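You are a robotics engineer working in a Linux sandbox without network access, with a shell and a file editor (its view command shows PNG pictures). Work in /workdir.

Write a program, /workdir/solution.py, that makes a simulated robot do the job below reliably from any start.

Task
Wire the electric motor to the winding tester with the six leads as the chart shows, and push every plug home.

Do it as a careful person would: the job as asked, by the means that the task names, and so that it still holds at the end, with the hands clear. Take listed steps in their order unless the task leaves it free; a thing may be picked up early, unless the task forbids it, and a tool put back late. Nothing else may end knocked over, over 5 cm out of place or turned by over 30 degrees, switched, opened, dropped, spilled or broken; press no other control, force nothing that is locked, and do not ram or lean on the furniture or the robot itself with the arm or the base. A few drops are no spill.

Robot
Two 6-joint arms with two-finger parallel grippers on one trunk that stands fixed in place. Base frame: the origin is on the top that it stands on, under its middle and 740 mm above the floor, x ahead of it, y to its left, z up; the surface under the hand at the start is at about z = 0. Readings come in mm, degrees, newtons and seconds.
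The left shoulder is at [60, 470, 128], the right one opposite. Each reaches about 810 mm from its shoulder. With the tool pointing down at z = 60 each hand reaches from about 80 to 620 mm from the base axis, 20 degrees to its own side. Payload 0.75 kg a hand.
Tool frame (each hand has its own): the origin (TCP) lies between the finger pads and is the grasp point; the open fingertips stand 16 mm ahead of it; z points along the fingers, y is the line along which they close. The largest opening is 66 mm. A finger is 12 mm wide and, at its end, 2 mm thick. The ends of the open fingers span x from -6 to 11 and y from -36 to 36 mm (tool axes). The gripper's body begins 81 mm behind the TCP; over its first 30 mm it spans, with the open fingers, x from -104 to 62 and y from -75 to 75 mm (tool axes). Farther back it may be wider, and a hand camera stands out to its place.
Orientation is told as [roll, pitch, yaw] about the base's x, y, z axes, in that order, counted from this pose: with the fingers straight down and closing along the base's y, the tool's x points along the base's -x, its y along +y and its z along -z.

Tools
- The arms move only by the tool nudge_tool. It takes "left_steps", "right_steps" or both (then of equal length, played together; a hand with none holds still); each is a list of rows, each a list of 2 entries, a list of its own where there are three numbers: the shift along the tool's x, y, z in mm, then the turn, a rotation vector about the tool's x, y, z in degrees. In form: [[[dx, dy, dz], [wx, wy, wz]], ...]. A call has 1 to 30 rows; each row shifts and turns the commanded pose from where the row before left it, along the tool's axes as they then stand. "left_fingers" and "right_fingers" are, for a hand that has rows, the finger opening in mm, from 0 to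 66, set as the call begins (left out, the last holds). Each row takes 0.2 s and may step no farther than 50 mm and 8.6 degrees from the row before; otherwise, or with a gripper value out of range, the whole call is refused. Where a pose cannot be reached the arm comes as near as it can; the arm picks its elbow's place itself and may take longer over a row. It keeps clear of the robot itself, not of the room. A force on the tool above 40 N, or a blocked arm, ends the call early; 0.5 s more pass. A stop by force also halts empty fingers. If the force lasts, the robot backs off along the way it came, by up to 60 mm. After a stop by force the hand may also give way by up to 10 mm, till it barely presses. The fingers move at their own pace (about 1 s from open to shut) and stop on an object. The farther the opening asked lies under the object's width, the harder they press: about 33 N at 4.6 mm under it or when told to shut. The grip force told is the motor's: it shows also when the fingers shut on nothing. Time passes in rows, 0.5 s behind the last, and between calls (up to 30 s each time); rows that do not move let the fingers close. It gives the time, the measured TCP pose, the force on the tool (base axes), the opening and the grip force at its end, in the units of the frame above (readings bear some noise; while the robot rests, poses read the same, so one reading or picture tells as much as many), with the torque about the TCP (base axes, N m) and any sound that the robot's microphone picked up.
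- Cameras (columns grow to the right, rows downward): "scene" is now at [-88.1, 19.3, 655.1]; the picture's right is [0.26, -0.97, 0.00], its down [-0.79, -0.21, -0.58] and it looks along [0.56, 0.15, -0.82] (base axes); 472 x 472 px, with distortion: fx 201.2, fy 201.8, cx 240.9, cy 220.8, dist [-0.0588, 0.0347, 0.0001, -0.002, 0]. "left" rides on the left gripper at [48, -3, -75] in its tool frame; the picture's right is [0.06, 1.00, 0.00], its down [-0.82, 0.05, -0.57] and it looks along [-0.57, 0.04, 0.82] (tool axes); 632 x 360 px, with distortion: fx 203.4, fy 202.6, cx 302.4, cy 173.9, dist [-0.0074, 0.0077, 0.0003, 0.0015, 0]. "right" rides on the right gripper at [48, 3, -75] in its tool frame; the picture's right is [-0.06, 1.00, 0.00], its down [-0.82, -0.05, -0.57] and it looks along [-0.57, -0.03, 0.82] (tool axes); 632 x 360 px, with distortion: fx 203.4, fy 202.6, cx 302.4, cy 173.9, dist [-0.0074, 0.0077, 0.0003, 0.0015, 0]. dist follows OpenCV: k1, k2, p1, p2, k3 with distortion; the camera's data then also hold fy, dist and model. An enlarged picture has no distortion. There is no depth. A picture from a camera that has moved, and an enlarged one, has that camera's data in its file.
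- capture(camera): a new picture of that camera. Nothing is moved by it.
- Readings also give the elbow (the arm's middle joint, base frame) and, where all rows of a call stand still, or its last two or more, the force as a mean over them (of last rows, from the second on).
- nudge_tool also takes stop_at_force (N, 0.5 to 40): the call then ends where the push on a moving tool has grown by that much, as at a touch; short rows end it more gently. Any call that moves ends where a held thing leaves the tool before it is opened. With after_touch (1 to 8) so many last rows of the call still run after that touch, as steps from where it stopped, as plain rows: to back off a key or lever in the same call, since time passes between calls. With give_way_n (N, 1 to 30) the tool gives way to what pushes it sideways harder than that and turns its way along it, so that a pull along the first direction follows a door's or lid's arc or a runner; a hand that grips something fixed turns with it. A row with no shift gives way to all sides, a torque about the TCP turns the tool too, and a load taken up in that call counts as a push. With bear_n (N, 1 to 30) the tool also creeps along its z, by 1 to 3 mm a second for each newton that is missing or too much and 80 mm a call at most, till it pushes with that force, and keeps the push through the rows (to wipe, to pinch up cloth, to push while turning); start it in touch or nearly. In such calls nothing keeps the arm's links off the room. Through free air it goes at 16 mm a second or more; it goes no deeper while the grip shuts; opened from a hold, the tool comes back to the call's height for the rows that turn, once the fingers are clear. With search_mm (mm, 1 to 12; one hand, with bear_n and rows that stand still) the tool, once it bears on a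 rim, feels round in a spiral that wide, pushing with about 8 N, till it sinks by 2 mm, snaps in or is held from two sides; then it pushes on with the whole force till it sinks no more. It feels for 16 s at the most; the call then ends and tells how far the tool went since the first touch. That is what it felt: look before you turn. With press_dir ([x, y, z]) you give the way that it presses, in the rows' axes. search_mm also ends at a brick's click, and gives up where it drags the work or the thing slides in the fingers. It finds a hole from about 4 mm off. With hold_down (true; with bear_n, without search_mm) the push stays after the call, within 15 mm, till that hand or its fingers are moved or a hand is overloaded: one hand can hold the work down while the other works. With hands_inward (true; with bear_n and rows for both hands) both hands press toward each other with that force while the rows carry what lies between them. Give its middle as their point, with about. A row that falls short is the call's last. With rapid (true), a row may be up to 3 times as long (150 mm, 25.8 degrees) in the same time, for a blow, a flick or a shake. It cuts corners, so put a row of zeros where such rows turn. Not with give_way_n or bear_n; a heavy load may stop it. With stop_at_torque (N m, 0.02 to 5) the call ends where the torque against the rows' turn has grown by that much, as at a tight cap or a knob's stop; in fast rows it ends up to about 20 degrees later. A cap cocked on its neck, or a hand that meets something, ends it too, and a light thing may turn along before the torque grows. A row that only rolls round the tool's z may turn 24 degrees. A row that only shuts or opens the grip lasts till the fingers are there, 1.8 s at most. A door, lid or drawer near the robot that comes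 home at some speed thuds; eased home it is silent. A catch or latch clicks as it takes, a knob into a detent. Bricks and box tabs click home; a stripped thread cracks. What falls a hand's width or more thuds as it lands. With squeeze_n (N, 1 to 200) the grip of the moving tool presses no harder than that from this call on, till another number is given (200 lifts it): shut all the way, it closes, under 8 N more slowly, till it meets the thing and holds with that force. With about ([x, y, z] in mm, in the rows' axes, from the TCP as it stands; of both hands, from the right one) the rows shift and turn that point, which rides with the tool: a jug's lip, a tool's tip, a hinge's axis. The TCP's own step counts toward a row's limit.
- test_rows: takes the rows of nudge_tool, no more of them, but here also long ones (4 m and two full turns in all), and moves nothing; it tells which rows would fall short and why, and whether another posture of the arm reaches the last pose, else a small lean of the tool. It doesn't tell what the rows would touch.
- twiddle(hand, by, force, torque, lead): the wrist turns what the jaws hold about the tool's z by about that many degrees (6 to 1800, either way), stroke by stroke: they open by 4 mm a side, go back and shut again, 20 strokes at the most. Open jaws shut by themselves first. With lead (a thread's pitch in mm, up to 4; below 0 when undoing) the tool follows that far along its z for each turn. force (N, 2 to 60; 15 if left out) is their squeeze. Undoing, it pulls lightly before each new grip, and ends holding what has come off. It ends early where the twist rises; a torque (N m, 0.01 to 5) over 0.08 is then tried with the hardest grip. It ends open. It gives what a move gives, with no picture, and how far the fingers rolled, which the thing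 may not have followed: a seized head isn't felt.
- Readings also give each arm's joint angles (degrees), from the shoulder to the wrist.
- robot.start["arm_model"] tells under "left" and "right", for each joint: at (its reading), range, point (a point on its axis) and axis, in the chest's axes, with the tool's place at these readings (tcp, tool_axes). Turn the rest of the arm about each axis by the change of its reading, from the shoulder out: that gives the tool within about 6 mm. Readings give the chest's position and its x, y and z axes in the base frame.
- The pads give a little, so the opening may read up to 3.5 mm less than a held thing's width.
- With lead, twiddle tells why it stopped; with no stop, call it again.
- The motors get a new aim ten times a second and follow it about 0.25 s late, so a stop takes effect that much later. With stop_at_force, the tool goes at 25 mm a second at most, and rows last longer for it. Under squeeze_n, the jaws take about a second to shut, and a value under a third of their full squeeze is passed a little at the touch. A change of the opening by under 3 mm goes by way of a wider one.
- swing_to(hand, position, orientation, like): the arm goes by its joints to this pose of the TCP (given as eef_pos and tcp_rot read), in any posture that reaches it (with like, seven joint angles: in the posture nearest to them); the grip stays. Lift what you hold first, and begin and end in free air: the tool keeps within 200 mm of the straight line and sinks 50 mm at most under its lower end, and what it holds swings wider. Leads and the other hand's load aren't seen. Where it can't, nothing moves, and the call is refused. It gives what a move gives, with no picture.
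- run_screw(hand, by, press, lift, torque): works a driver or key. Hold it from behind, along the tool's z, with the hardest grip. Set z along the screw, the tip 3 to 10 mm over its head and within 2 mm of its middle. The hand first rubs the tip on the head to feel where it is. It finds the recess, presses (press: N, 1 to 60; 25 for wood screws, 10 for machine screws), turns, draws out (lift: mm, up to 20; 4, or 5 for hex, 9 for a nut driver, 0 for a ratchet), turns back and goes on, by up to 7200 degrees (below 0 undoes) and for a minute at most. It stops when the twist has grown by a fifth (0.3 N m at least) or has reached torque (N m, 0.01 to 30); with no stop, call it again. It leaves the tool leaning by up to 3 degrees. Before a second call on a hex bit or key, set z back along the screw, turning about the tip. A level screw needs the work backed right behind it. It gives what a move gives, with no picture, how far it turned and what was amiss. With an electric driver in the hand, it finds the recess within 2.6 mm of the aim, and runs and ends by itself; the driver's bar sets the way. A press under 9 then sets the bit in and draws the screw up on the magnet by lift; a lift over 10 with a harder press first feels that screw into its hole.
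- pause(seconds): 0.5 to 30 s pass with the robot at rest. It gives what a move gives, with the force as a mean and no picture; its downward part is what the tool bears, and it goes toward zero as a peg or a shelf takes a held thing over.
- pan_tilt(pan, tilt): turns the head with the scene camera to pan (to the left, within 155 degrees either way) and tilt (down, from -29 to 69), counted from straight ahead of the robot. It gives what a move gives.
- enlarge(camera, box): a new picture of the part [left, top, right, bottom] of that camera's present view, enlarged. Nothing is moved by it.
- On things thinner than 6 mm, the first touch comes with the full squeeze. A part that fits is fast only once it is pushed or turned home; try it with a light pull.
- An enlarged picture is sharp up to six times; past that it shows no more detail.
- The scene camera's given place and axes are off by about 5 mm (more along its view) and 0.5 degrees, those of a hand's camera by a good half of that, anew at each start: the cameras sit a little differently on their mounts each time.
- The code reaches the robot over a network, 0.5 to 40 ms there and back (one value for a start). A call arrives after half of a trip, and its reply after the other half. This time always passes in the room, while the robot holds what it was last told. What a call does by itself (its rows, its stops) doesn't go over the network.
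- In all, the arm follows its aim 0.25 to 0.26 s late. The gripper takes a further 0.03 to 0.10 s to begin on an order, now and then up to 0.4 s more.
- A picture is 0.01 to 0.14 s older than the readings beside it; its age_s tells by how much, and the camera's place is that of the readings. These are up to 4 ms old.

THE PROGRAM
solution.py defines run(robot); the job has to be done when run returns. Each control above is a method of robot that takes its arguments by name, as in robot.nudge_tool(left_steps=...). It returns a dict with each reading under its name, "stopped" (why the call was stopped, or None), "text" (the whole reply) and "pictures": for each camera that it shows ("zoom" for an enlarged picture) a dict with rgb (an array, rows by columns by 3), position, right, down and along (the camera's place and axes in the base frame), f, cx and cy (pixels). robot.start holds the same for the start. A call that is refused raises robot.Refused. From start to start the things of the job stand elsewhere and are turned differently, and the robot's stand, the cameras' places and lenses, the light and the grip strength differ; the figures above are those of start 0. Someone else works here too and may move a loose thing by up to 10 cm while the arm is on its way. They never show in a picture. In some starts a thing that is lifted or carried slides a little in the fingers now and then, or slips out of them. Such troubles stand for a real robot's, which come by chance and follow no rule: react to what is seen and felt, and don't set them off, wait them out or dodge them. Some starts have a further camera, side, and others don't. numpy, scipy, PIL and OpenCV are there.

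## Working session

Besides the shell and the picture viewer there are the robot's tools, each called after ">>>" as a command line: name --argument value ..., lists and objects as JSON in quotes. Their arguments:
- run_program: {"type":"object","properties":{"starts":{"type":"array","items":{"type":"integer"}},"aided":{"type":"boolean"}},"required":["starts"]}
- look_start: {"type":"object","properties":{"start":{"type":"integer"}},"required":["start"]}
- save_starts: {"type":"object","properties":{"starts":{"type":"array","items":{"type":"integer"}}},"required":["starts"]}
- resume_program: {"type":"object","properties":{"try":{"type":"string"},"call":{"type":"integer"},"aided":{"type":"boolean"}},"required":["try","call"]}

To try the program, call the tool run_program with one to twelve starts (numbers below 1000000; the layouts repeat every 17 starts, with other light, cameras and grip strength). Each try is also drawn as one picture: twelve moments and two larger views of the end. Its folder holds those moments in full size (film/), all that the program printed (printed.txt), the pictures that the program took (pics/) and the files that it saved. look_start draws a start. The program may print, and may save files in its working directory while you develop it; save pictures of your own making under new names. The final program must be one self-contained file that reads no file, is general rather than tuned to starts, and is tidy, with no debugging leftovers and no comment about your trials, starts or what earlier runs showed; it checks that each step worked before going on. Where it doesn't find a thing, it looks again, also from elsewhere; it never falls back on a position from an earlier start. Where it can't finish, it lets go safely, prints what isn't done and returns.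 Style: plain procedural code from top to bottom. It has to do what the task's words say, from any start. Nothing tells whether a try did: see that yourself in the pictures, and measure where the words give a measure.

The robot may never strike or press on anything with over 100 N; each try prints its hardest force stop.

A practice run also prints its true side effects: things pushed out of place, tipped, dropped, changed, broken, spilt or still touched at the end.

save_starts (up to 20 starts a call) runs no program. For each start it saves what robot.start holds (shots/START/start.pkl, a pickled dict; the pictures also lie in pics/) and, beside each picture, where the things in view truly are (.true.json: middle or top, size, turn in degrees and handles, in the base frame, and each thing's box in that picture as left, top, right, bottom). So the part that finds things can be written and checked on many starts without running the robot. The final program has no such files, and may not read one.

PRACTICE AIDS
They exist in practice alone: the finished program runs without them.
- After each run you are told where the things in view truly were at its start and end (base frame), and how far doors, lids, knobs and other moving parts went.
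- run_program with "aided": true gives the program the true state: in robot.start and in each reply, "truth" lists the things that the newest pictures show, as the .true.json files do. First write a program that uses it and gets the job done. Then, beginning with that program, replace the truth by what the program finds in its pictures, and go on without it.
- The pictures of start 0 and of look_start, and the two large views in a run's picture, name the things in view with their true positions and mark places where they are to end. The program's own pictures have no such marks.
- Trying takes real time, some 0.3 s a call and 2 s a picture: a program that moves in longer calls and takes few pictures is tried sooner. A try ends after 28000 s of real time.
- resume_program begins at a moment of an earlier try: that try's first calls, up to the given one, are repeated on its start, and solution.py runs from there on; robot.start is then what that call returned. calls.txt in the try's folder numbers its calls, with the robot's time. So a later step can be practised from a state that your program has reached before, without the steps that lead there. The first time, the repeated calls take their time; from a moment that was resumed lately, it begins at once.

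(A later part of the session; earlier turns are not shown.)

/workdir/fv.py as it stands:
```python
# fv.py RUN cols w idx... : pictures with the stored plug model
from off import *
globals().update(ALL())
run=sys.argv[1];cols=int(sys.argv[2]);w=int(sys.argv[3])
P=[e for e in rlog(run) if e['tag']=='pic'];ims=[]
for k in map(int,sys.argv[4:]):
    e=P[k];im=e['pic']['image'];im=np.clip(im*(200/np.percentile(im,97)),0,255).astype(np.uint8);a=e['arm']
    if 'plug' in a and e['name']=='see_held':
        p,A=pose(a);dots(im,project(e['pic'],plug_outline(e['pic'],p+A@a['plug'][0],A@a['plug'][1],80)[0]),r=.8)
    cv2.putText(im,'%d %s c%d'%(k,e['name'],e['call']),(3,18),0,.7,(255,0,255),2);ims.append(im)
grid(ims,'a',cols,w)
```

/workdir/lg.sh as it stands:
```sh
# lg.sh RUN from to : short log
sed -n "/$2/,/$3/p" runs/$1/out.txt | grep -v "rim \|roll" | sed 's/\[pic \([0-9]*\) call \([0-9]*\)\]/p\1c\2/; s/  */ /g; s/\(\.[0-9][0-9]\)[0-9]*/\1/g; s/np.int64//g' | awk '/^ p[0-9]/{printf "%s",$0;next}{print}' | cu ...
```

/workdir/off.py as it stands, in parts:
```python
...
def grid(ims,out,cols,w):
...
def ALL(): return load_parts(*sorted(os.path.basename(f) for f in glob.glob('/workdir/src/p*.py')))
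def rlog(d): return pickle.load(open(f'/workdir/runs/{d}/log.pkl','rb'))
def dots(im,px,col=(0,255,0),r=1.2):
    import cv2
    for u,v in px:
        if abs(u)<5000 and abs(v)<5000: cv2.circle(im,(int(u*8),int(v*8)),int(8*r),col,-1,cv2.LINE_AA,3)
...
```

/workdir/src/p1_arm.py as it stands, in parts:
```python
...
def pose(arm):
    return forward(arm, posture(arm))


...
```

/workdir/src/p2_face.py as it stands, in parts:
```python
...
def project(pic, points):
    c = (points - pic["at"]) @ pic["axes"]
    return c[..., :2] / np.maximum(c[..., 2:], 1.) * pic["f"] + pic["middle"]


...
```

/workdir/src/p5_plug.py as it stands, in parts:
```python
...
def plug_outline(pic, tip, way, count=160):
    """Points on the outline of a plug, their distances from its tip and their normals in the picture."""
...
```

>>> run_program --starts '[51,52,54,55,58,66,53,59,60,64,61,67]' --aided false

```text
start 51: the program ran to its end; ended at 673 s after 545 calls; force stops 0; side effects: none; picture: runs/046_start51/film.png
truly, at the start (base frame, mm): grey lead middle [173.0, 109.0, 2.0]; grey plug middle [213.0, 387.0, 6.0], turned 171.0 degrees; grey plug middle [134.0, -169.0, 6.0], turned 170.0 degrees; red lead middle [219.0, 118.0, 2.0]; red plug middle [248.0, 397.0, 6.0], turned 173.0 degrees; red plug middle [190.0, -162.0, 6.0], turned 173.0 degrees; brown lead middle [284.0, 126.0, 2.0]; brown plug middle [293.0, 407.0, 6.0], turned 177.0 degrees; brown plug middle [277.0, -155.0, 6.0], turned 177.0 degrees; blue lead middle [324.0, 240.0, 2.0]; blue plug middle [337.0, 521.0, 6.0], turned 177.0 degrees; blue plug middle [314.0, -41.0, 6.0], turned 177.0 degrees; black lead middle [393.0, 23.0, 2.0]; black plug middle [358.0, 302.0, 6.0],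 turned -174.0 degrees; black plug middle [428.0, -256.0, 6.0], turned -174.0 degrees; yellow lead middle [438.0, 172.0, 3.0]
truly, at the end (base frame, mm): grey lead middle [406.0, 112.0, 103.0]; grey plug middle [485.0, 231.0, 159.0], turned -74.0 degrees; grey plug middle [410.0, -41.0, 45.0], turned -93.0 degrees; red lead middle [400.0, 200.0, 106.0]; red plug middle [533.0, 266.0, 159.0], turned -25.0 degrees; red plug middle [417.0, 70.0, 45.0], turned -94.0 degrees; brown lead middle [421.0, 145.0, 156.0]; brown plug middle [489.0, 307.0, 159.0], turned -119.0 degrees; brown plug middle [419.0, 107.0, 45.0], turned -94.0 degrees; blue lead middle [417.0, 122.0, 129.0]; blue plug middle [535.0, 304.0, 159.0], turned -29.0 degrees; blue plug middle [408.0, -77.0, 45.0], turned -94.0 degrees; black lead middle [400.0, 150.0, 79.0]; black plug middle [487.0, 269.0, 159.0], turned -31.0 degrees; black plug middle [415.0, 33.0, 45.0], turned -94.0 degrees; yellow lead middle [414.0, 125.0, 83.0]
lean 0.20 63
t black 1 41
t yellow 1 37
t brown 1 39
t red 1 40
t grey 1 38
t blue 1 43
m yellow 1 49
m grey 1 32
m red 1 37
m black 1 37
m blue 1 37
m brown 1 39
All six leads are plugged home at both ends.

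start 52: the program ran to its end; ended at 567 s after 476 calls; force stops 0; side effects: none; picture: runs/046_start52/film.png
truly, at the start (base frame, mm): grey lead middle [163.0, -51.0, 2.0]; grey plug middle [202.0, 228.0, 6.0], turned 171.0 degrees; grey plug middle [123.0, -329.0, 6.0], turned 171.0 degrees; red lead middle [217.0, 44.0, 2.0]; red plug middle [250.0, 323.0, 6.0], turned 172.0 degrees; red plug middle [185.0, -235.0, 6.0], turned 172.0 degrees; brown lead middle [270.0, 28.0, 2.0]; brown plug middle [282.0, 308.0, 6.0], turned 177.0 degrees; brown plug middle [261.0, -253.0, 6.0], turned 177.0 degrees; blue lead middle [315.0, -16.0, 2.0]; blue plug middle [319.0, 265.0, 6.0], turned 178.0 degrees; blue plug middle [316.0, -298.0, 6.0], turned 179.0 degrees; black lead middle [401.0, -29.0, 2.0]; black plug middle [402.0, 252.0, 6.0], turned 179.0 degrees; black plug middle [400.0, -310.0, 6.0], turned 179.0 degrees; yellow lead middle [337.0, 61.0, 2.0]
truly, at the end (base frame, mm): grey lead middle [371.0, -17.0, 133.0]; grey plug middle [486.0, 127.0, 159.0], turned -70.0 degrees; grey plug middle [429.0, -144.0, 45.0], turned -95.0 degrees; red lead middle [418.0, 97.0, 134.0]; red plug middle [532.0, 165.0, 159.0], turned -28.0 degrees; red plug middle [441.0, -34.0, 45.0], turned -96.0 degrees; brown lead middle [386.0, 88.0, 186.0]; brown plug middle [486.0, 203.0, 159.0], turned -70.0 degrees; brown plug middle [443.0, 3.0, 45.0], turned -96.0 degrees; blue lead middle [419.0, 22.0, 126.0]; blue plug middle [532.0, 203.0, 159.0], turned -26.0 degrees; blue plug middle [426.0, -180.0, 45.0], turned -98.0 degrees; black lead middle [403.0, 49.0, 78.0]; black plug middle [486.0, 165.0, 159.0], turned -27.0 degrees; black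 plug middle [437.0, -71.0, 45.0], turned -96.0 degrees; yellow lead middle [417.0, 31.0, 82.0]
lean 0.15 23
t black 1 36
t yellow 1 39
t blue 1 42
t brown 1 34
t red 1 38
t grey 1 41
m yellow 1 34
m grey 1 37
m red 1 35
m black 1 34
m blue 1 33
m brown 1 37
All six leads are plugged home at both ends.

start 54: the program ran to its end; ended at 568 s after 488 calls; force stops 0; side effects: none; picture: runs/046_start54/film.png
truly, at the start (base frame, mm): grey lead middle [190.0, -38.0, 2.0]; grey plug middle [183.0, 243.0, 6.0], turned -180.0 degrees; grey plug middle [197.0, -319.0, 6.0], turned -180.0 degrees; red lead middle [223.0, 66.0, 2.0]; red plug middle [195.0, 346.0, 6.0], turned -175.0 degrees; red plug middle [251.0, -213.0, 6.0], turned -176.0 degrees; brown lead middle [288.0, 12.0, 2.0]; brown plug middle [289.0, 293.0, 6.0], turned 179.0 degrees; brown plug middle [289.0, -269.0, 6.0], turned 179.0 degrees; blue lead middle [328.0, 132.0, 2.0]; blue plug middle [354.0, 412.0, 6.0], turned 174.0 degrees; blue plug middle [303.0, -148.0, 6.0], turned 174.0 degrees; black lead middle [354.0, -38.0, 2.0]; black plug middle [352.0, 243.0, 6.0], turned 179.0 degrees; black plug middle [358.0, -319.0, 6.0], turned 179.0 degrees; yellow lead middle [409.0, -60.0, 2.0]
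truly, at the end (base frame, mm): grey lead middle [405.0, -9.0, 105.0]; grey plug middle [494.0, 103.0, 159.0], turned -70.0 degrees; grey plug middle [438.0, -161.0, 45.0], turned -91.0 degrees; red lead middle [419.0, 85.0, 91.0]; red plug middle [540.0, 142.0, 159.0], turned -70.0 degrees; red plug middle [441.0, -50.0, 45.0], turned -91.0 degrees; brown lead middle [446.0, 26.0, 160.0]; brown plug middle [494.0, 179.0, 159.0], turned -116.0 degrees; brown plug middle [442.0, -13.0, 45.0], turned -93.0 degrees; blue lead middle [427.0, -2.0, 120.0]; blue plug middle [539.0, 180.0, 159.0], turned -38.0 degrees; blue plug middle [438.0, -198.0, 45.0], turned -92.0 degrees; black lead middle [396.0, 21.0, 86.0]; black plug middle [494.0, 141.0, 159.0], turned 20.0 degrees; black plug middle [441.0, -87.0, 45.0], turned -92.0 degrees; yellow lead middle [425.0, 4.0, 83.0]
lean 0.14 23
t yellow 1 39
t black 1 42
t blue 1 38
t brown 1 37
t red 1 38
t grey 1 40
m yellow 1 39
m grey 1 35
m red 1 35
m black 1 36
m blue 1 36
m brown 1 37
All six leads are plugged home at both ends.

start 55: the program ran to its end; ended at 637 s after 535 calls; force stops 0; side effects: none; picture: runs/046_start55/film.png
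truly, at the start (base frame, mm): grey lead middle [174.0, -51.0, 2.0]; grey plug middle [167.0, 230.0, 6.0], turned -180.0 degrees; grey plug middle [182.0, -331.0, 6.0], turned -180.0 degrees; red lead middle [250.0, 133.0, 2.0]; red plug middle [272.0, 411.0, 6.0], turned 173.0 degrees; red plug middle [263.0, -147.0, 6.0], turned -177.0 degrees; brown lead middle [283.0, -9.0, 2.0]; brown plug middle [280.0, 271.0, 6.0], turned -176.0 degrees; brown plug middle [286.0, -289.0, 6.0], turned 180.0 degrees; blue lead middle [311.0, 77.0, 2.0]; blue plug middle [321.0, 357.0, 6.0], turned 177.0 degrees; blue plug middle [304.0, -204.0, 6.0], turned 177.0 degrees; black lead middle [351.0, 28.0, 2.0]; black plug middle [357.0, 309.0, 6.0], turned 178.0 degrees; black plug middle [346.0, -253.0, 6.0], turned 178.0 degrees; yellow lead middle [399.0, 47.0, 2.0]
truly, at the end (base frame, mm): grey lead middle [369.0, -30.0, 107.0]; grey plug middle [458.0, 121.0, 159.0], turned -66.0 degrees; grey plug middle [414.0, -148.0, 45.0], turned -91.0 degrees; red lead middle [385.0, 102.0, 96.0]; red plug middle [500.0, 163.0, 159.0], turned -66.0 degrees; red plug middle [416.0, -37.0, 45.0], turned -91.0 degrees; brown lead middle [427.0, 50.0, 168.0]; brown plug middle [451.0, 197.0, 159.0], turned -21.0 degrees; brown plug middle [417.0, 0.0, 45.0], turned -92.0 degrees; blue lead middle [394.0, 16.0, 117.0]; blue plug middle [497.0, 201.0, 159.0], turned -21.0 degrees; blue plug middle [414.0, -185.0, 45.0], turned -93.0 degrees; black lead middle [358.0, 44.0, 83.0]; black plug middle [455.0, 159.0, 159.0], turned -25.0 degrees; black plug middle [416.0, -74.0, 45.0], turned -92.0 degrees; yellow lead middle [386.0, 30.0, 83.0]
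lean 0.13 23
t yellow 1 55
t black 1 37
t blue 1 40
t brown 1 35
t red 1 38
t grey 1 40
m yellow 1 66
m grey 1 38
m red 1 39
m black 1 37
m blue 1 40
m brown 1 34
All six leads are plugged home at both ends.

start 58: the program ran to its end; ended at 552 s after 473 calls; force stops 0; side effects: none; picture: runs/046_start58/film.png
truly, at the start (base frame, mm): grey lead middle [219.0, -27.0, 2.0]; grey plug middle [215.0, 254.0, 6.0], turned 179.0 degrees; grey plug middle [222.0, -308.0, 6.0], turned 179.0 degrees; red lead middle [304.0, 178.0, 3.0]; red plug middle [349.0, 455.0, 6.0], turned 170.0 degrees; red plug middle [260.0, -98.0, 6.0], turned 172.0 degrees; brown lead middle [289.0, -45.0, 4.0]; brown plug middle [284.0, 235.0, 6.0], turned -179.0 degrees; brown plug middle [297.0, -325.0, 6.0], turned -179.0 degrees; blue lead middle [288.0, 54.0, 3.0]; blue plug middle [276.0, 334.0, 6.0], turned -179.0 degrees; blue plug middle [302.0, -225.0, 6.0], turned -161.0 degrees; black lead middle [388.0, 56.0, 2.0]; black plug middle [430.0, 334.0, 6.0], turned 172.0 degrees; black plug middle [347.0, -222.0, 6.0], turned 171.0 degrees; yellow lead middle [374.0, 94.0, 2.0]
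truly, at the end (base frame, mm): grey lead middle [409.0, 1.0, 99.0]; grey plug middle [481.0, 112.0, 159.0], turned -68.0 degrees; grey plug middle [425.0, -156.0, 45.0], turned -97.0 degrees; red lead middle [388.0, 69.0, 112.0]; red plug middle [525.0, 152.0, 159.0], turned -69.0 degrees; red plug middle [439.0, -45.0, 45.0], turned -97.0 degrees; brown lead middle [391.0, 42.0, 108.0]; brown plug middle [478.0, 187.0, 159.0], turned -67.0 degrees; brown plug middle [444.0, -9.0, 45.0], turned -98.0 degrees; blue lead middle [419.0, 9.0, 123.0]; blue plug middle [523.0, 189.0, 159.0], turned -23.0 degrees; blue plug middle [421.0, -192.0, 45.0], turned -98.0 degrees; black lead middle [392.0, 49.0, 82.0]; black plug middle [479.0, 150.0, 159.0], turned 17.0 degrees; black plug middle [435.0, -82.0, 45.0], turned -98.0 degrees; yellow lead middle [419.0, 16.0, 82.0]
lean 0.12 23
t yellow 1 36
t black 1 35
t blue 1 40
t brown 1 37
t red 1 37
t grey 1 39
m yellow 1 34
m grey 1 36
m red 1 37
m black 1 35
m blue 1 37
m brown 1 34
All six leads are plugged home at both ends.

start 66: the program ran to its end; ended at 692 s after 539 calls; force stops 0; side effects: none; picture: runs/046_start66/film.png
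truly, at the start (base frame, mm): grey lead middle [111.0, -11.0, 2.0]; grey plug middle [149.0, 268.0, 6.0], turned 171.0 degrees; grey plug middle [72.0, -289.0, 6.0], turned 171.0 degrees; red lead middle [199.0, 97.0, 2.0]; red plug middle [197.0, 378.0, 6.0], turned 179.0 degrees; red plug middle [201.0, -184.0, 6.0], turned 179.0 degrees; brown lead middle [238.0, 62.0, 2.0]; brown plug middle [239.0, 343.0, 6.0], turned 179.0 degrees; brown plug middle [239.0, -219.0, 6.0], turned 179.0 degrees; blue lead middle [267.0, 125.0, 2.0]; blue plug middle [267.0, 406.0, 6.0], turned 179.0 degrees; blue plug middle [269.0, -156.0, 6.0], turned 179.0 degrees; black lead middle [297.0, 28.0, 2.0]; black plug middle [297.0, 309.0, 6.0], turned 179.0 degrees; black plug middle [298.0, -253.0, 6.0], turned 179.0 degrees; yellow lead middle [366.0, 91.0, 2.0]
truly, at the end (base frame, mm): grey lead middle [329.0, 14.0, 100.0]; grey plug middle [407.0, 164.0, 159.0], turned -22.0 degrees; grey plug middle [372.0, -110.0, 45.0], turned -94.0 degrees; red lead middle [315.0, 111.0, 134.0]; red plug middle [451.0, 204.0, 159.0], turned -68.0 degrees; red plug middle [379.0, 1.0, 45.0], turned -94.0 degrees; brown lead middle [303.0, 112.0, 133.0]; brown plug middle [404.0, 240.0, 159.0], turned -69.0 degrees; brown plug middle [382.0, 38.0, 45.0], turned -93.0 degrees; blue lead middle [349.0, 59.0, 119.0]; blue plug middle [449.0, 241.0, 159.0], turned -23.0 degrees; blue plug middle [369.0, -146.0, 45.0], turned -95.0 degrees; black lead middle [318.0, 88.0, 79.0]; black plug middle [405.0, 202.0, 159.0], turned -23.0 degrees; black plug middle [377.0, -36.0, 45.0], turned -95.0 degrees; yellow lead middle [395.0, 71.0, 145.0]
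lean 0.14 67
t black 1 37
t blue 1 38
t brown 1 40
t red 1 38
t yellow 1 36
t grey 1 42
m yellow 1 53
m grey 1 34
m red 1 35
m black 1 35
m blue 1 37
m brown 1 34
All six leads are plugged home at both ends.

start 53: the program ran to its end; ended at 660 s after 546 calls; force stops 0; side effects: none; picture: runs/046_start53/film.png
truly, at the start (base frame, mm): grey lead middle [193.0, 131.0, 2.0]; grey plug middle [179.0, 412.0, 6.0], turned -178.0 degrees; grey plug middle [208.0, -149.0, 6.0], turned -178.0 degrees; red lead middle [239.0, 149.0, 2.0]; red plug middle [239.0, 430.0, 6.0], turned 179.0 degrees; red plug middle [240.0, -132.0, 6.0], turned 179.0 degrees; brown lead middle [284.0, 59.0, 2.0]; brown plug middle [286.0, 340.0, 6.0], turned 178.0 degrees; brown plug middle [283.0, -222.0, 6.0], turned 178.0 degrees; blue lead middle [317.0, 197.0, 2.0]; blue plug middle [322.0, 478.0, 6.0], turned 178.0 degrees; blue plug middle [314.0, -84.0, 6.0], turned 178.0 degrees; black lead middle [331.0, 75.0, 2.0]; black plug middle [344.0, 356.0, 6.0], turned 176.0 degrees; black plug middle [318.0, -206.0, 6.0], turned 176.0 degrees; yellow lead middle [433.0, 171.0, 3.0]
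truly, at the end (base frame, mm): grey lead middle [382.0, 129.0, 99.0]; grey plug middle [458.0, 235.0, 159.0], turned -68.0 degrees; grey plug middle [417.0, -32.0, 45.0], turned -93.0 degrees; red lead middle [380.0, 198.0, 86.0]; red plug middle [503.0, 274.0, 159.0], turned -70.0 degrees; red plug middle [422.0, 79.0, 45.0], turned -92.0 degrees; brown lead middle [375.0, 152.0, 140.0]; brown plug middle [456.0, 310.0, 160.0], turned -67.0 degrees; brown plug middle [423.0, 116.0, 45.0], turned -93.0 degrees; blue lead middle [398.0, 128.0, 118.0]; blue plug middle [502.0, 311.0, 159.0], turned -24.0 degrees; blue plug middle [417.0, -69.0, 45.0], turned -93.0 degrees; black lead middle [370.0, 159.0, 83.0]; black plug middle [457.0, 272.0, 159.0], turned -27.0 degrees; black plug middle [421.0, 42.0, 45.0], turned -93.0 degrees; yellow lead middle [387.0, 141.0, 82.0]
lean 0.25 66
t yellow 1 39
t black 1 41
t blue 1 35
t brown 1 40
t red 1 38
t grey 1 37
m yellow 1 55
m grey 1 43
m red 1 35
m black 1 34
m blue 1 38
m brown 1 32
All six leads are plugged home at both ends.

start 59: the program ran to its end; ended at 634 s after 525 calls; force stops 0; side effects: none; picture: runs/046_start59/film.png
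truly, at the start (base frame, mm): grey lead middle [174.0, -64.0, 2.0]; grey plug middle [109.0, 209.0, 6.0], turned -168.0 degrees; grey plug middle [239.0, -337.0, 6.0], turned -168.0 degrees; red lead middle [244.0, 78.0, 3.0]; red plug middle [245.0, 358.0, 6.0], turned 178.0 degrees; red plug middle [224.0, -201.0, 6.0], turned 174.0 degrees; brown lead middle [231.0, -21.0, 2.0]; brown plug middle [175.0, 252.0, 6.0], turned -173.0 degrees; brown plug middle [286.0, -295.0, 6.0], turned -173.0 degrees; blue lead middle [312.0, 94.0, 2.0]; blue plug middle [316.0, 375.0, 6.0], turned 178.0 degrees; blue plug middle [309.0, -187.0, 6.0], turned 178.0 degrees; black lead middle [353.0, 48.0, 2.0]; black plug middle [350.0, 329.0, 6.0], turned 179.0 degrees; black plug middle [356.0, -233.0, 6.0], turned 179.0 degrees; yellow lead middle [429.0, 51.0, 2.0]
truly, at the end (base frame, mm): grey lead middle [406.0, -3.0, 110.0]; grey plug middle [482.0, 128.0, 159.0], turned -74.0 degrees; grey plug middle [439.0, -154.0, 45.0], turned -87.0 degrees; red lead middle [400.0, 76.0, 137.0]; red plug middle [532.0, 161.0, 159.0], turned -77.0 degrees; red plug middle [434.0, -43.0, 45.0], turned -88.0 degrees; brown lead middle [443.0, 44.0, 181.0]; brown plug middle [491.0, 203.0, 159.0], turned -77.0 degrees; brown plug middle [433.0, -6.0, 45.0], turned -88.0 degrees; blue lead middle [425.0, 9.0, 133.0]; blue plug middle [536.0, 198.0, 159.0], turned -32.0 degrees; blue plug middle [441.0, -190.0, 45.0], turned -88.0 degrees; black lead middle [404.0, 53.0, 76.0]; black plug middle [486.0, 166.0, 159.0], turned -32.0 degrees; black plug middle [436.0, -80.0, 45.0], turned -88.0 degrees; yellow lead middle [409.0, 19.0, 85.0]
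lean 0.12 68
t black 1 39
t yellow 1 39
t blue 1 39
t brown 1 38
t grey 1 40
t red 1 35
m yellow 1 35
m grey 1 34
m red 1 38
m black 1 40
m blue 1 34
m brown 1 33
All six leads are plugged home at both ends.

start 60: the program ran to its end; ended at 649 s after 533 calls; force stops 0; side effects: none; picture: runs/046_start60/film.png
truly, at the start (base frame, mm): grey lead middle [180.0, 28.0, 2.0]; grey plug middle [124.0, 304.0, 6.0], turned -170.0 degrees; grey plug middle [236.0, -247.0, 6.0], turned -170.0 degrees; red lead middle [253.0, 154.0, 3.0]; red plug middle [272.0, 433.0, 6.0], turned 177.0 degrees; red plug middle [219.0, -122.0, 6.0], turned 178.0 degrees; brown lead middle [245.0, -2.0, 2.0]; brown plug middle [201.0, 272.0, 6.0], turned -177.0 degrees; brown plug middle [290.0, -278.0, 6.0], turned -175.0 degrees; blue lead middle [302.0, 139.0, 2.0]; blue plug middle [303.0, 420.0, 6.0], turned 179.0 degrees; blue plug middle [303.0, -142.0, 6.0], turned 179.0 degrees; black lead middle [392.0, 45.0, 3.0]; black plug middle [354.0, 320.0, 6.0], turned -172.0 degrees; black plug middle [437.0, -229.0, 6.0], turned -168.0 degrees; yellow lead middle [415.0, 134.0, 3.0]
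truly, at the end (base frame, mm): grey lead middle [380.0, 44.0, 111.0]; grey plug middle [468.0, 161.0, 159.0], turned -68.0 degrees; grey plug middle [422.0, -101.0, 45.0], turned -89.0 degrees; red lead middle [383.0, 114.0, 123.0]; red plug middle [514.0, 199.0, 159.0], turned -70.0 degrees; red plug middle [420.0, 10.0, 45.0], turned -89.0 degrees; brown lead middle [373.0, 89.0, 160.0]; brown plug middle [467.0, 237.0, 159.0], turned -24.0 degrees; brown plug middle [419.0, 47.0, 45.0], turned -90.0 degrees; blue lead middle [398.0, 55.0, 123.0]; blue plug middle [513.0, 237.0, 159.0], turned -25.0 degrees; blue plug middle [423.0, -137.0, 45.0], turned -90.0 degrees; black lead middle [366.0, 105.0, 82.0]; black plug middle [468.0, 199.0, 159.0], turned -70.0 degrees; black plug middle [421.0, -27.0, 45.0], turned -90.0 degrees; yellow lead middle [388.0, 65.0, 89.0]
lean 0.14 67
t black 1 38
t yellow 1 53
t blue 1 37
t brown 1 37
t grey 1 35
t red 1 39
m yellow 1 35
m grey 1 34
m red 1 35
m black 1 36
m blue 1 37
m brown 1 37
All six leads are plugged home at both ends.

start 64: the program ran to its end; ended at 660 s after 540 calls; force stops 0; side effects: none; picture: runs/046_start64/film.png
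truly, at the start (base frame, mm): grey lead middle [198.0, 2.0, 3.0]; grey plug middle [238.0, -262.0, 6.0], turned 163.0 degrees; red plug middle [189.0, -207.0, 6.0], turned 178.0 degrees; brown lead middle [280.0, 69.0, 2.0]; brown plug middle [282.0, 350.0, 6.0], turned 178.0 degrees; brown plug middle [279.0, -212.0, 6.0], turned 178.0 degrees; blue lead middle [316.0, 135.0, 2.0]; blue plug middle [311.0, 415.0, 6.0], turned -180.0 degrees; blue plug middle [322.0, -146.0, 6.0], turned -180.0 degrees; black lead middle [363.0, 4.0, 2.0]; black plug middle [405.0, 282.0, 6.0], turned 170.0 degrees; black plug middle [322.0, -274.0, 6.0], turned 170.0 degrees; yellow lead middle [443.0, 189.0, 2.0]; yellow plug middle [494.0, 466.0, 6.0], turned 165.0 degrees; yellow plug middle [394.0, -88.0, 6.0], turned 168.0 degrees; electric motor middle [507.0, 226.0, 75.0], turned -90.0 degrees
truly, at the end (base frame, mm): grey lead middle [407.0, 79.0, 91.0]; grey plug middle [490.0, 183.0, 159.0], turned -71.0 degrees; red lead middle [408.0, 162.0, 89.0]; red plug middle [536.0, 221.0, 159.0], turned -71.0 degrees; red plug middle [443.0, 33.0, 45.0], turned -101.0 degrees; brown lead middle [391.0, 117.0, 127.0]; brown plug middle [491.0, 259.0, 159.0], turned -71.0 degrees; brown plug middle [450.0, 70.0, 45.0], turned -102.0 degrees; blue lead middle [415.0, 88.0, 111.0]; blue plug middle [536.0, 259.0, 159.0], turned -25.0 degrees; black lead middle [387.0, 121.0, 82.0]; black plug middle [490.0, 221.0, 159.0], turned -29.0 degrees; black plug middle [436.0, -3.0, 45.0], turned -102.0 degrees; yellow lead middle [418.0, 99.0, 80.0]; yellow plug middle [536.0, 183.0, 159.0], turned -71.0 degrees; yellow plug middle [428.0, -39.0, 45.0], turned -102.0 degrees
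lean 0.18 66
t yellow 1 38
t black 1 37
t blue 1 38
t brown 1 39
t grey 1 39
t red 1 38
m yellow 1 52
m grey 1 36
m red 1 35
m black 1 35
m blue 1 37
m brown 1 35
All six leads are plugged home at both ends.

start 61: the program ran to its end; ended at 702 s after 563 calls; force stops 0; side effects: none; picture: runs/046_start61/film.png
truly, at the start (base frame, mm): grey lead middle [210.0, 33.0, 2.0]; grey plug middle [198.0, 314.0, 6.0], turned -178.0 degrees; grey plug middle [223.0, -248.0, 6.0], turned -178.0 degrees; red lead middle [176.0, -2.0, 3.0]; red plug middle [246.0, 268.0, 6.0], turned 170.0 degrees; red plug middle [149.0, -277.0, 6.0], turned -178.0 degrees; brown lead middle [270.0, 8.0, 2.0]; brown plug middle [285.0, 289.0, 6.0], turned 176.0 degrees; brown plug middle [257.0, -272.0, 6.0], turned 176.0 degrees; blue lead middle [311.0, 76.0, 2.0]; blue plug middle [320.0, 356.0, 6.0], turned 179.0 degrees; blue plug middle [291.0, -204.0, 6.0], turned 173.0 degrees; black lead middle [334.0, -34.0, 2.0]; black plug middle [336.0, 245.0, 6.0], turned -174.0 degrees; black plug middle [315.0, -313.0, 6.0], turned 176.0 degrees; yellow lead middle [464.0, 142.0, 2.0]
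truly, at the end (base frame, mm): grey lead middle [415.0, -9.0, 108.0]; grey plug middle [486.0, 136.0, 160.0], turned -75.0 degrees; grey plug middle [444.0, -140.0, 45.0], turned -86.0 degrees; red lead middle [436.0, 88.0, 104.0]; red plug middle [535.0, 171.0, 159.0], turned 170.0 degrees; red plug middle [437.0, -29.0, 45.0], turned -87.0 degrees; brown lead middle [403.0, 63.0, 181.0]; brown plug middle [491.0, 211.0, 159.0], turned -28.0 degrees; brown plug middle [434.0, 8.0, 45.0], turned -86.0 degrees; blue lead middle [429.0, 22.0, 121.0]; blue plug middle [537.0, 208.0, 159.0], turned -28.0 degrees; blue plug middle [445.0, -177.0, 45.0], turned -88.0 degrees; black lead middle [391.0, 55.0, 86.0]; black plug middle [489.0, 173.0, 159.0], turned -29.0 degrees; black plug middle [439.0, -66.0, 45.0], turned -87.0 degrees; yellow lead middle [445.0, 27.0, 82.0]
lean 0.11 67
t yellow 1 36
t black 1 38
t blue 1 36
t brown 1 32
t grey 1 36
t red 1 40
m yellow 1 64
m grey 1 37
m red 1 37
m black 1 47
m blue 1 45
m brown 1 35
All six leads are plugged home at both ends.

start 67: the program ran to its end; ended at 867 s after 702 calls; force stops 2, the hardest at 40 N; side effects: none; picture: runs/046_start67/film.png
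truly, at the start (base frame, mm): grey lead middle [118.0, 76.0, 2.0]; grey plug middle [107.0, 357.0, 6.0], turned -179.0 degrees; grey plug middle [129.0, -204.0, 6.0], turned -179.0 degrees; red lead middle [88.0, -19.0, 2.0]; red plug middle [68.0, 261.0, 6.0], turned -177.0 degrees; red plug middle [110.0, -299.0, 6.0], turned -177.0 degrees; brown lead middle [166.0, 47.0, 2.0]; brown plug middle [175.0, 328.0, 6.0], turned 177.0 degrees; brown plug middle [159.0, -234.0, 6.0], turned 177.0 degrees; blue lead middle [233.0, 107.0, 2.0]; blue plug middle [248.0, 387.0, 6.0], turned 174.0 degrees; blue plug middle [223.0, -174.0, 6.0], turned 176.0 degrees; black lead middle [287.0, 13.0, 2.0]; black plug middle [265.0, 292.0, 6.0], turned 177.0 degrees; black plug middle [325.0, -265.0, 6.0], turned -174.0 degrees; yellow lead middle [327.0, 150.0, 3.0]
truly, at the end (base frame, mm): grey lead middle [286.0, 31.0, 86.0]; grey plug middle [383.0, 124.0, 159.0], turned -67.0 degrees; grey plug middle [317.0, -145.0, 45.0], turned -95.0 degrees; red lead middle [294.0, 83.0, 119.0]; red plug middle [426.0, 165.0, 159.0], turned -67.0 degrees; red plug middle [326.0, -34.0, 45.0], turned -94.0 degrees; brown lead middle [302.0, 37.0, 157.0]; brown plug middle [378.0, 199.0, 159.0], turned -67.0 degrees; brown plug middle [329.0, 3.0, 45.0], turned -95.0 degrees; blue lead middle [309.0, 18.0, 132.0]; blue plug middle [423.0, 203.0, 159.0], turned -23.0 degrees; blue plug middle [315.0, -181.0, 45.0], turned -95.0 degrees; black lead middle [302.0, 45.0, 81.0]; black plug middle [380.0, 162.0, 159.0], turned 24.0 degrees; black plug middle [323.0, -71.0, 45.0], turned -95.0 degrees; yellow lead middle [342.0, 33.0, 97.0]
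lean 0.24 68
t grey 1 136
t black 1 55
t yellow 1 41
t blue 1 48
t brown 1 39
t red 1 39
m yellow 1 78
m grey 1 41
m red 1 35
m black 1 36
m blue 1 37
m brown 1 36
All six leads are plugged home at both ends.
```

```bash
cd /workdir; grep -n "seen\|hand:" runs/046_start67/out.txt | cut -c1-330; bash lg.sh 046_start67 "== tester grey" "^t grey" | grep -v push
```

```text
16:   seen {'brown': (0.48, array([176., 326.])), 'red': (0.54, array([ 70., 260.])), 'black': (0.47, array([266., 288.])), 'yellow': (0.35, array([372., 426.])), 'grey': (0.43, array([112., 350.])), 'blue': (0.54, array([248., 384.]))}
50:   seen {'brown': (0.56, array([ 162., -230.])), 'red': (0.57, array([ 114., -298.])), 'black': (0.53, array([ 326., -264.])), 'yellow': (0.45, array([ 262., -118.])), 'grey': (0.51, array([ 540., -122.])), 'blue': (0.57, array([ 226., -172.]))}
407:    left hand: stopped in row 1 (left hand): the force on the tool passed its limit at 40 N (the readings are from after the stop); the commanded pose is now the measured one
418:    left hand: stopped in row 1 (left hand): the force on the tool passed its limit at 40 N (the readings are from after the stop); the commanded pose is now the measured one
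 == tester grey 0
 p18c75 candidate 0.53 [ 540.5 -125.5 6. ] 12.0
 p19c76 on table 0.11 0.27 [ 519.85 -133.43 10.06] 18 -14
 on table 0.11 0.31 [ 518.51 -134.39 10.36] -161 14
 candidate 0.52 [ 134.5 -207.5 6. ] 270.0
 p20c77 on table 0.26 0.78 [ 132.02 -203.83 6.76] -89 -4
 on table 0.21 0.49 [ 131.8 -197.86 6.58] 91 3
 grasp 33.0 (28, -8, 0)
 p21c79 on table 0.39 0.95 [ 131.93 -203.35 6.33] -88 -1
 closed 10.8 [-0. 0.15 0.77] [2.3 2. 9.8] yellow
 p22c84 held 0.97 [-24.43 1.54 27.67] [-50.67 0.32 26.76] [-23.51 0. 27.02]
 p23c86 face 1.00 of 0.78 [ 0.41 -0.52 0.06] [-0.08 -0.05 0.08]
 p24c89 held 0.80 [-23.4 1.06 29.21] [-50.04 -0.4 27.91] [-24.43 1.54 27.67]
 socket 0.42 [-0.4 -0.2 0. ]
 p25c105 held 0.84 [-23.34 1.01 29.82] [-49.9 -0.46 28.16] [-23.4 1.06 29.21]
 held again 0.90 [-23.34 1.01 29.82] [-49.9 -0.46 28.16]
 socket 0.44 [-0.4 0.2 -0. ]
 p26c120 held 0.81 [-23.3 0.93 29.87] [-49.85 -0.52 28.24] [-23.34 1.01 29.82]
 held again 0.87 [-23.3 0.93 29.87] [-49.85 -0.52 28.24]
 socket 0.43 [-0.2 0.2 -0. ]
 p27c138 face 0.99 of 0.99 [0.25 0.43 0.01] [ 0.1 0. -0. ]
 == tester grey 1
 p28c140 candidate 0.51 [ 201.5 -197.5 6. ] 270.0
 p29c141 on table 0.30 0.80 [ 200.38 -193.04 10.22] -91 -7
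 on table 0.24 0.51 [ 199.11 -187.61 6.19] 90 1
 grasp 33.0 (28, 0, 0)
 p30c143 on table 0.31 0.90 [ 199.8 -193.46 6.7 ] -89 -2
 closed 10.8 [1.44 1.13 1.08] [ 0.5 3. 14.4] yellow
 p31c148 held 0.96 [-24.82 1.1 27.08] [-50.95 -0.38 26.21] [-24.83 0. 26.61]
 p32c150 face 1.00 of 0.78 [-0.18 -0.55 -0.08] [-0.07 0.07 -0.12]
 p33c153 held 0.82 [-23.27 0.81 29.9 ] [-49.12 -0.81 29.5 ] [-24.82 1.1 27.08]
 socket 0.44 [-0.2 0.4 0. ]
 p34c155 held 0.86 [-23.24 0.76 30.09] [-49.01 -0.86 29.68] [-23.27 0.81 29.9 ]
 socket 0.43 [-0.4 0.8 0. ]
 p35c172 held 0.84 [-23.27 1.14 30.22] [-49.01 -0.25 29.68] [-23.24 0.76 30.09]
 held again 0.90 [-23.27 1.14 30.22] [-49.01 -0.25 29.68]
 socket 0.43 [-0.2 0.2 -0. ]
 p36c188 held 0.85 [-22.84 1.13 30.46] [-48.51 -0.2 30.5 ] [-23.27 1.14 30.22]
 socket 0.44 [-0.8 -0.2 -0. ]
 p37c209 face 0.95 of 0.95 [ 0.06 -0.18 -0.05] [ 0.01 -0.04 0.03]
 gap 0.37 [-0.5 1. 1. ]
t grey 1 136
```

```bash
cd /workdir && sed -n '/== tester grey 0/,/^t grey/p' runs/046_start67/out.txt | grep "push\|socket" | awk '/socket/{n=0;print;next}{n++; if(n<8)print}' | sed 's/  */ /g; s/\(\.[0-9][0-9]\)[0-9]*/\1/g' | head -60; sed -n 385,440p runs/046_start67/out.txt | cut -c1-150; python fv.py 046_start67 2 632 24 26 33 36
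```

```text
 socket 0.42 [-0.4 -0.2 0. ]
 push 0.0 [-0.62 -0.23 -3.64] [0.02 0.28 0.19] -2.36 
 push 0.0 [-0.12 0.06 -1.05] [0.02 0.35 0.18] -2.83 
 push 0.0 [ 0.91 -0.97 -0.79] [-0.02 -0.21 0.53] -5.99 
 push 2.6 [ 0.95 -1.2 -0.43] [-0.06 -0.82 0.99] -5.62 
 push 5.1 [ 0.58 -1.71 -0.01] [-0.1 -1.32 1.74] -6.91 
 push 7.0 [ 0.2 -1.56 0.12] [-0.13 -1.61 2.47] -8.77 
 push 7.0 [ 0.11 -1.49 0.22] [-0.15 -1.85 3.18] -11.30 
 socket 0.44 [-0.4 0.2 -0. ]
 push 0.0 [ 0.23 0.06 -2.88] [-0.01 -0.09 -0.06] -1.06 
 push 1.0 [ 1.21 0.9 -0.9 ] [-0.04 -0.56 -0.64] -1.82 
 push 1.0 [ 0.76 0.34 -0.81] [-0.06 -0.87 -0.9 ] -3.09 
 push 3.8 [ 0.61 0.08 -0.52] [-0.08 -1.15 -1.02] -9.27 
 push 6.4 [ 0.84 -0.2 -0.46] [-0.11 -1.58 -1.03] -9.18 
 push 7.0 [ 0.81 -0.3 -0.46] [-0.14 -2.01 -0.99] -8.33 
 push 7.0 [ 0.81 -0.3 -0.46] [-0.17 -2.44 -0.95] -9.93 
 socket 0.43 [-0.2 0.2 -0. ]
 push 0.0 [-0.06 0.15 -2.58] [ 0. 0.06 -0.06] -1.91 
 push 0.6 [-0.39 -0.15 -0.97] [0.02 0.23 0.06] -3.89 
 push 1.2 [-0.32 -0.65 -0.2 ] [0.02 0.31 0.41] -5.11 
 push 3.0 [-0.42 -1.16 0.26] [0.02 0.36 1.03] -6.33 
 push 5.4 [-0.37 -1.75 0.63] [0.01 0.32 1.92] -7.80 
 push 7.0 [-0.27 -1.72 0.61] [0. 0.22 2.79] -7.41 
 push 7.0 [-0.29 -1.58 0.61] [-0.01 0.16 3.59] -7.06 
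 socket 0.44 [-0.2 0.4 0. ]
 socket 0.43 [-0.4 0.8 0. ]
 push 0.0 [-2. -0.23 -2.94] [0.07 0.96 0.37] -2.08 
 push 0.0 [-0.76 -0.4 -1.03] [0.09 1.28 0.66] -3.56 
 push 0.1 [-0.39 -0.63 -1. ] [0.1 1.39 1.02] -3.85 
 push 3.1 [-0.06 -1.58 -0.46] [0.08 1.23 1.79] -5.65 
 push 5.3 [ 0.04 -1.64 -0.46] [0.06 1. 2.58] -4.61 
 push 7.0 [-0.59 -1.59 -0.13] [0.07 1.09 3.43] -5.56 
 push 7.0 [-0.66 -1.66 -0.15] [0.07 1.19 4.31] -5.94 
 socket 0.43 [-0.2 0.2 -0. ]
 push 0.0 [-0.9 0.13 -2.02] [0.03 0.45 0.05] -0.96 
 push 0.2 [-1.29 -0.98 -0.63] [0.07 0.95 0.69] -3.24 
 push 1.1 [-0.45 -1.47 -0.14] [0.07 0.98 1.46] -3.72 
 push 3.3 [-0.21 -1.45 0.04] [0.06 0.9 2.19] -4.03 
 push 6.1 [-0.12 -1.57 0.3 ] [0.04 0.75 2.96] -6.43 
 push 7.0 [-0.26 -1.73 0.5 ] [0.03 0.66 3.83] -6.01 
 push 7.0 [-0.38 -1.61 0.52] [0.03 0.63 4.65] -7.90 
 socket 0.44 [-0.8 -0.2 -0. ]
 push 0.0 [ 0.92 -0.48 -2.03] [-0.04 -0.5 0.12] -0.66 
 push 0.3 [ 0.86 -0.1 -0.23] [-0.07 -0.93 0.05] -3.41 
 push 0.6 [ 1.49 -0.37 0. ] [-0.13 -1.69 0.04] -4.12 
 push 3.3 [ 0.49 -0.54 0.49] [-0.15 -2. 0.24] -5.27 
 push 5.6 [-0.64 -0.83 2.3 ] [-0.14 -1.8 0.72] -5.63 
 push 5.8 [-0.56 -1.36 3.39] [-0.13 -1.71 1.45] -5.75 
 push 7.0 [-0.57 -1.11 4.57] [-0.13 -1.59 2.06] -6.21 
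   push 2.7 [-0.02  0.77  6.67] [-0.12 -1.83 -1.56] -5.495412217686306 
   push 4.2 [-0.17  0.68  8.87] [-0.11 -1.7  -1.88] -4.628660887955984 
   push 3.9 [-0.15  0.67  9.27] [-0.1 -1.6 -2.2] -4.592888268813588 
   push 6.3 [-0.29  0.65 11.06] [-0.09 -1.43 -2.49] -8.29913267942979 
   push 6.6 [-0.25  0.67 11.55] [-0.08 -1.29 -2.8 ] -9.292728322097128 
   push 8.9 [-0.21  0.75 12.76] [-0.07 -1.16 -3.15] -13.470257182751993 
   push 10.1 [-0.17  0.67 14.31] [-0.06 -1.07 -3.48] -10.532721474307854 
   push 10.8 [-0.21  0.82 16.83] [-0.05 -0.96 -3.87] -13.805929756636543 snap
      [pic 80 call 431]
   face 0.96 of 0.72 [-0.31 -0.91 -0.03] [-0.1   0.01 -0.1 ]
   gap 0.52 [0.5 0.5 0.5]
t red 1 39
   snap m_yellow_432 at call 432
   == motor yellow 9
      [pic 81 call 434]
   candidate 0.39 [318.5 285.5   6. ] 60.0
      [pic 82 call 435]
   on table 0.41 0.96 [318.46 286.63   6.06] 61 1
   on table 0.34 0.65 [315.59 281.36   5.88] -119 -2
   grasp 57.0 (28, 0, 12)
      [pic 83 call 437]
   on table 0.28 1.00 [319.55 289.34   5.39] 62 1
    left hand: stopped in row 1 (left hand): the force on the tool passed its limit at 40 N (the readings are from after the stop); the commanded pose
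   closed 11.9 [-0.18  0.06  4.43] [-0.9 -0.5  1.5] yellow
   == motor yellow 10
      [pic 84 call 447]
   candidate 0.38 [316.5 288.5   6. ] 66.0
      [pic 85 call 448]
   on table 0.35 0.95 [317.06 289.98   6.02] 64 3
   on table 0.35 0.66 [314.47 284.57   5.64] -116 -2
   grasp 57.0 (28, np.int64(10), 0)
      [pic 86 call 450]
   on table 0.26 1.00 [317.56 292.96   5.18] 64 1
    left hand: stopped in row 1 (left hand): the force on the tool passed its limit at 40 N (the readings are from after the stop); the commanded pose
   closed 8.6 [0.7  0.15 4.53] [ 0.9 -0.8  2.5] yellow
   == motor yellow 11
      [pic 87 call 461]
   candidate 0.35 [317.5 289.5   6. ] 60.0
      [pic 88 call 462]
   on table 0.38 0.97 [317.14 290.12   6.06] 62 0
   on table 0.32 0.63 [314.4  284.79   5.95] -117 0
   grasp 57.0 (28, np.int64(10), 0)
      [pic 89 call 464]
   on table 0.25 1.00 [318.43 292.94   6.19] 63 1
   closed 5.8 [ 0.15 -1.38  4.42] [-4.2  4.3 15. ] yellow
   == motor yellow 12
      [pic 90 call 475]
   candidate 0.38 [204.5 293.5   6. ] 84.0
      [pic 91 call 476]
   on table 0.42 0.93 [205.4  293.52   9.75] 85 -10
   on table 0.33 0.62 [204.64 287.64   9.84] -101 -12
   grasp 33.0 (28, 0, 0)
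      [pic 92 call 478]
   on table 0.50 1.00 [204.39 293.89   7.73] 84 -9
   closed 10.8 [ 1.44 -1.01  0.68] [-0.6 -0.1  7.4] yellow
      [pic 93 call 484]
```

View /workdir/v/a.png

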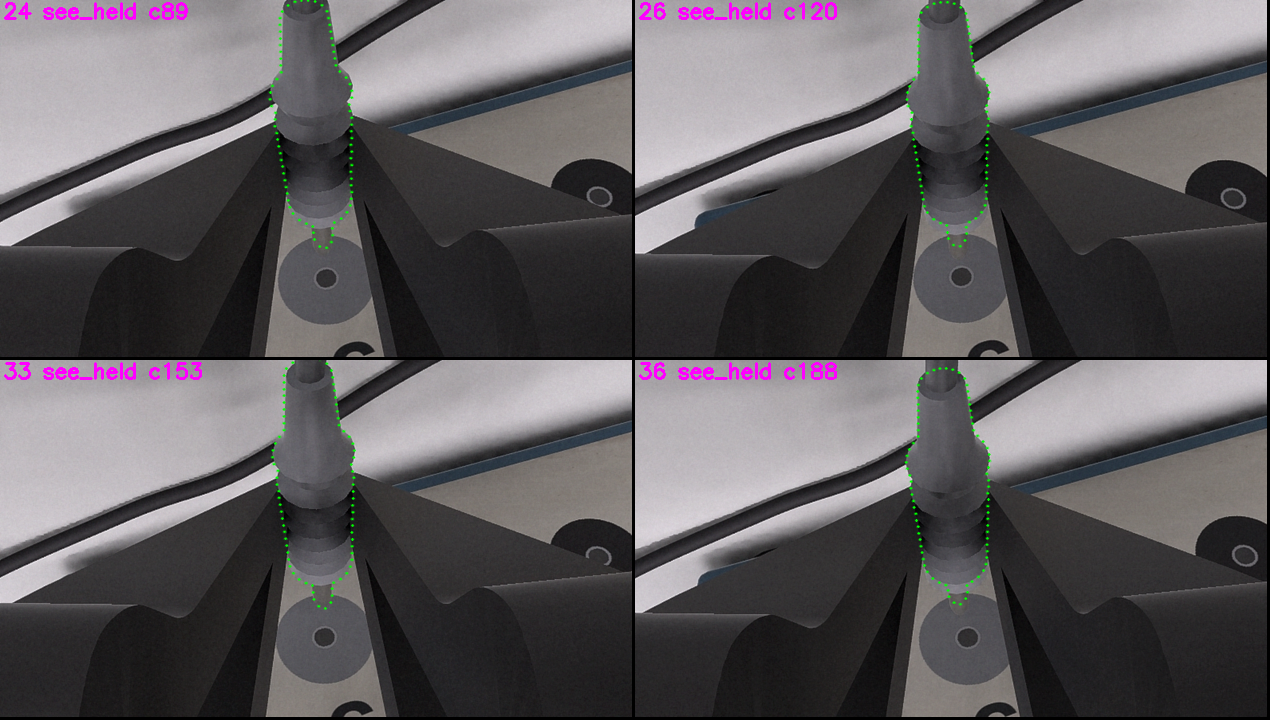

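```bash
cd /workdir && cat tr.py; python tr.py 046_start67 436 446 | cut -c1-200; python tr.py 046_start67 463 470 | cut -c1-200; cat > t37.py <<'E'
from off import *
g=ALL();globals().update(g);np.set_printoptions(precision=2,suppress=True,linewidth=200)
P=[e for e in rlog('046_start67') if e['tag']=='pic'];ims=[]
def crop(e,plugs):
    im=np.clip(e['pic']['image']*1.6,0,255).astype(np.uint8);im=cv2.resize(im[0:300,250:390],None,fx=3,fy=3,interpolation=cv2.INTER_CUBIC)
    p,A=pose(e['arm'])
    for pl,c in plugs: dots(im,(project(e['pic'],plug_outline(e['pic'],p+A@pl[0],A@pl[1],120)[0])-[250,0]+.5)*3-.5,c,1.3)
    return im
ims=[crop(P[22],[(P[23]['arm']['plug'],(0,255,0))]),crop(P[24],[(P[24]['arm']['plug'],(255,0,0))]),crop(P[24],[(P[25]['arm']['plug'],(0,255,0))])]
grid(ims,'a',3,420)
E
python t37.py
```

```text
# tr.py RUN c0 c1 : moves between calls
from off import *
g=ALL();globals().update(g);np.set_printoptions(precision=0,suppress=True,linewidth=200)
run,c0,c1=sys.argv[1],int(sys.argv[2]),int(sys.argv[3]);LG=rlog(run)
arms={e['hand']:e['arm'] for e in LG if e['tag']=='pic'}
for e in LG:
    if c0<=e['call']<=c1:
        if e['tag']=='pic': print(e['call'],'pic',e['name']);continue
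        arm=arms[e['hand']];p,A=forward(arm,e['read']+arm['offset'])
        print(e['call'],e['hand'][0],*[forward(arm,a+arm['offset'])[0].round() for a in e['aims']][::max(1,len(e['aims'])//3)],'->',p,'z',(A[:,2]*10).round(),'-x',(-A[:,0]*10).round(),'F',e['force'],e['width'],e['reply'].get('heard',''))
436 l [307. 264. 111.] [307. 263.  86.] [307. 263.  61.] -> [308. 264.  62.] z [-1. -4. -9.] -x [-3. -9.  4.] F [1. 0. 3.] 14.4 
437 pic take
438 l [309. 265.  46.] [309. 267.  30.] -> [308. 266.  30.] z [-1. -4. -9.] -x [-3. -9.  5.] F [ 1. -0.  2.] 14.4 
439 l [309. 266.  25.] [309. 267.  21.] [309. 267.  16.] -> [308. 266.  20.] z [-1. -4. -9.] -x [-3. -8.  5.] F [-3.  6. 20.] 15.5 
440 l -> [307. 267.  20.] z [-1. -4. -9.] -x [-2. -8.  5.] F [-1. -0.  2.] 11.9 
441 l [311. 260.  45.] [309. 258.  58.] [307. 255.  72.] -> [304. 258.  63.] z [-1. -4. -9.] -x [-3. -9.  5.] F [ 0.  0. -3.] 11.9 
442 l [308. 256. 104.] [306. 257. 164.] [196. 208.  87.] [196. 249.  47.] -> [197. 249.  50.] z [-2. -4. -9.] -x [-4. -8.  5.] F [-1.  0.  2.] 11.9 
443 l [196. 248.  43.] [196. 248.  36.] [195. 248.  29.] [195. 249.  22.] -> [194. 249.  25.] z [-2. -4. -9.] -x [-4. -8.  5.] F [1. 0. 2.] 11.9 
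444 l -> [194. 249.  24.] z [-2. -4. -9.] -x [-4. -8.  5.] F [1. 1. 3.] 20.2 
445 l [198. 245.  47.] [198. 245.  62.] [197. 245.  77.] -> [193. 248.  67.] z [-2. -4. -9.] -x [-4. -8.  5.] F [ 0.  0. -3.] 20.2 
446 l [316. 300. 368.] -> [315. 299. 366.] z [ -0.  -1. -10.] -x [ 2. 10. -1.] F [-3.  1. -5.] 65.9 
463 l [298. 272. 118.] [297. 271.  86.] [297. 271.  61.] -> [298. 270.  63.] z [-1. -5. -9.] -x [-5. -7.  5.] F [1. 0. 2.] 14.0 
464 pic take
465 l [301. 271.  47.] [303. 271.  30.] -> [304. 272.  30.] z [-1. -5. -9.] -x [-5. -8.  4.] F [ 1. -0.  2.] 14.0 
466 l [306. 269.  33.] -> [302. 272.  29.] z [-1. -5. -9.] -x [-5. -8.  4.] F [-4.  2.  0.] 14.0 
467 l [304. 271.  25.] [305. 270.  21.] [307. 270.  17.] -> [305. 270.  21.] z [-1. -5. -9.] -x [-5. -8.  4.] F [-6.  9. 19.] 15.1 
468 l -> [305. 269.  21.] z [-1. -5. -9.] -x [-5. -8.  5.] F [-4.  4. 15.] 5.8 
469 l [307. 265.  45.] [302. 264.  58.] [298. 262.  71.] -> [293. 266.  58.] z [-1. -5. -9.] -x [-5. -8.  4.] F [ 0.  0. -5.] 5.8 
470 l [297. 264.  98.] [296. 265. 158.] [213. 151.  94.] [214. 216.  66.] -> [210. 246.  49.] z [-0. -5. -9.] -x [ 0. -9.  5.] F [ 3. -3. -1.] 5.8 
```

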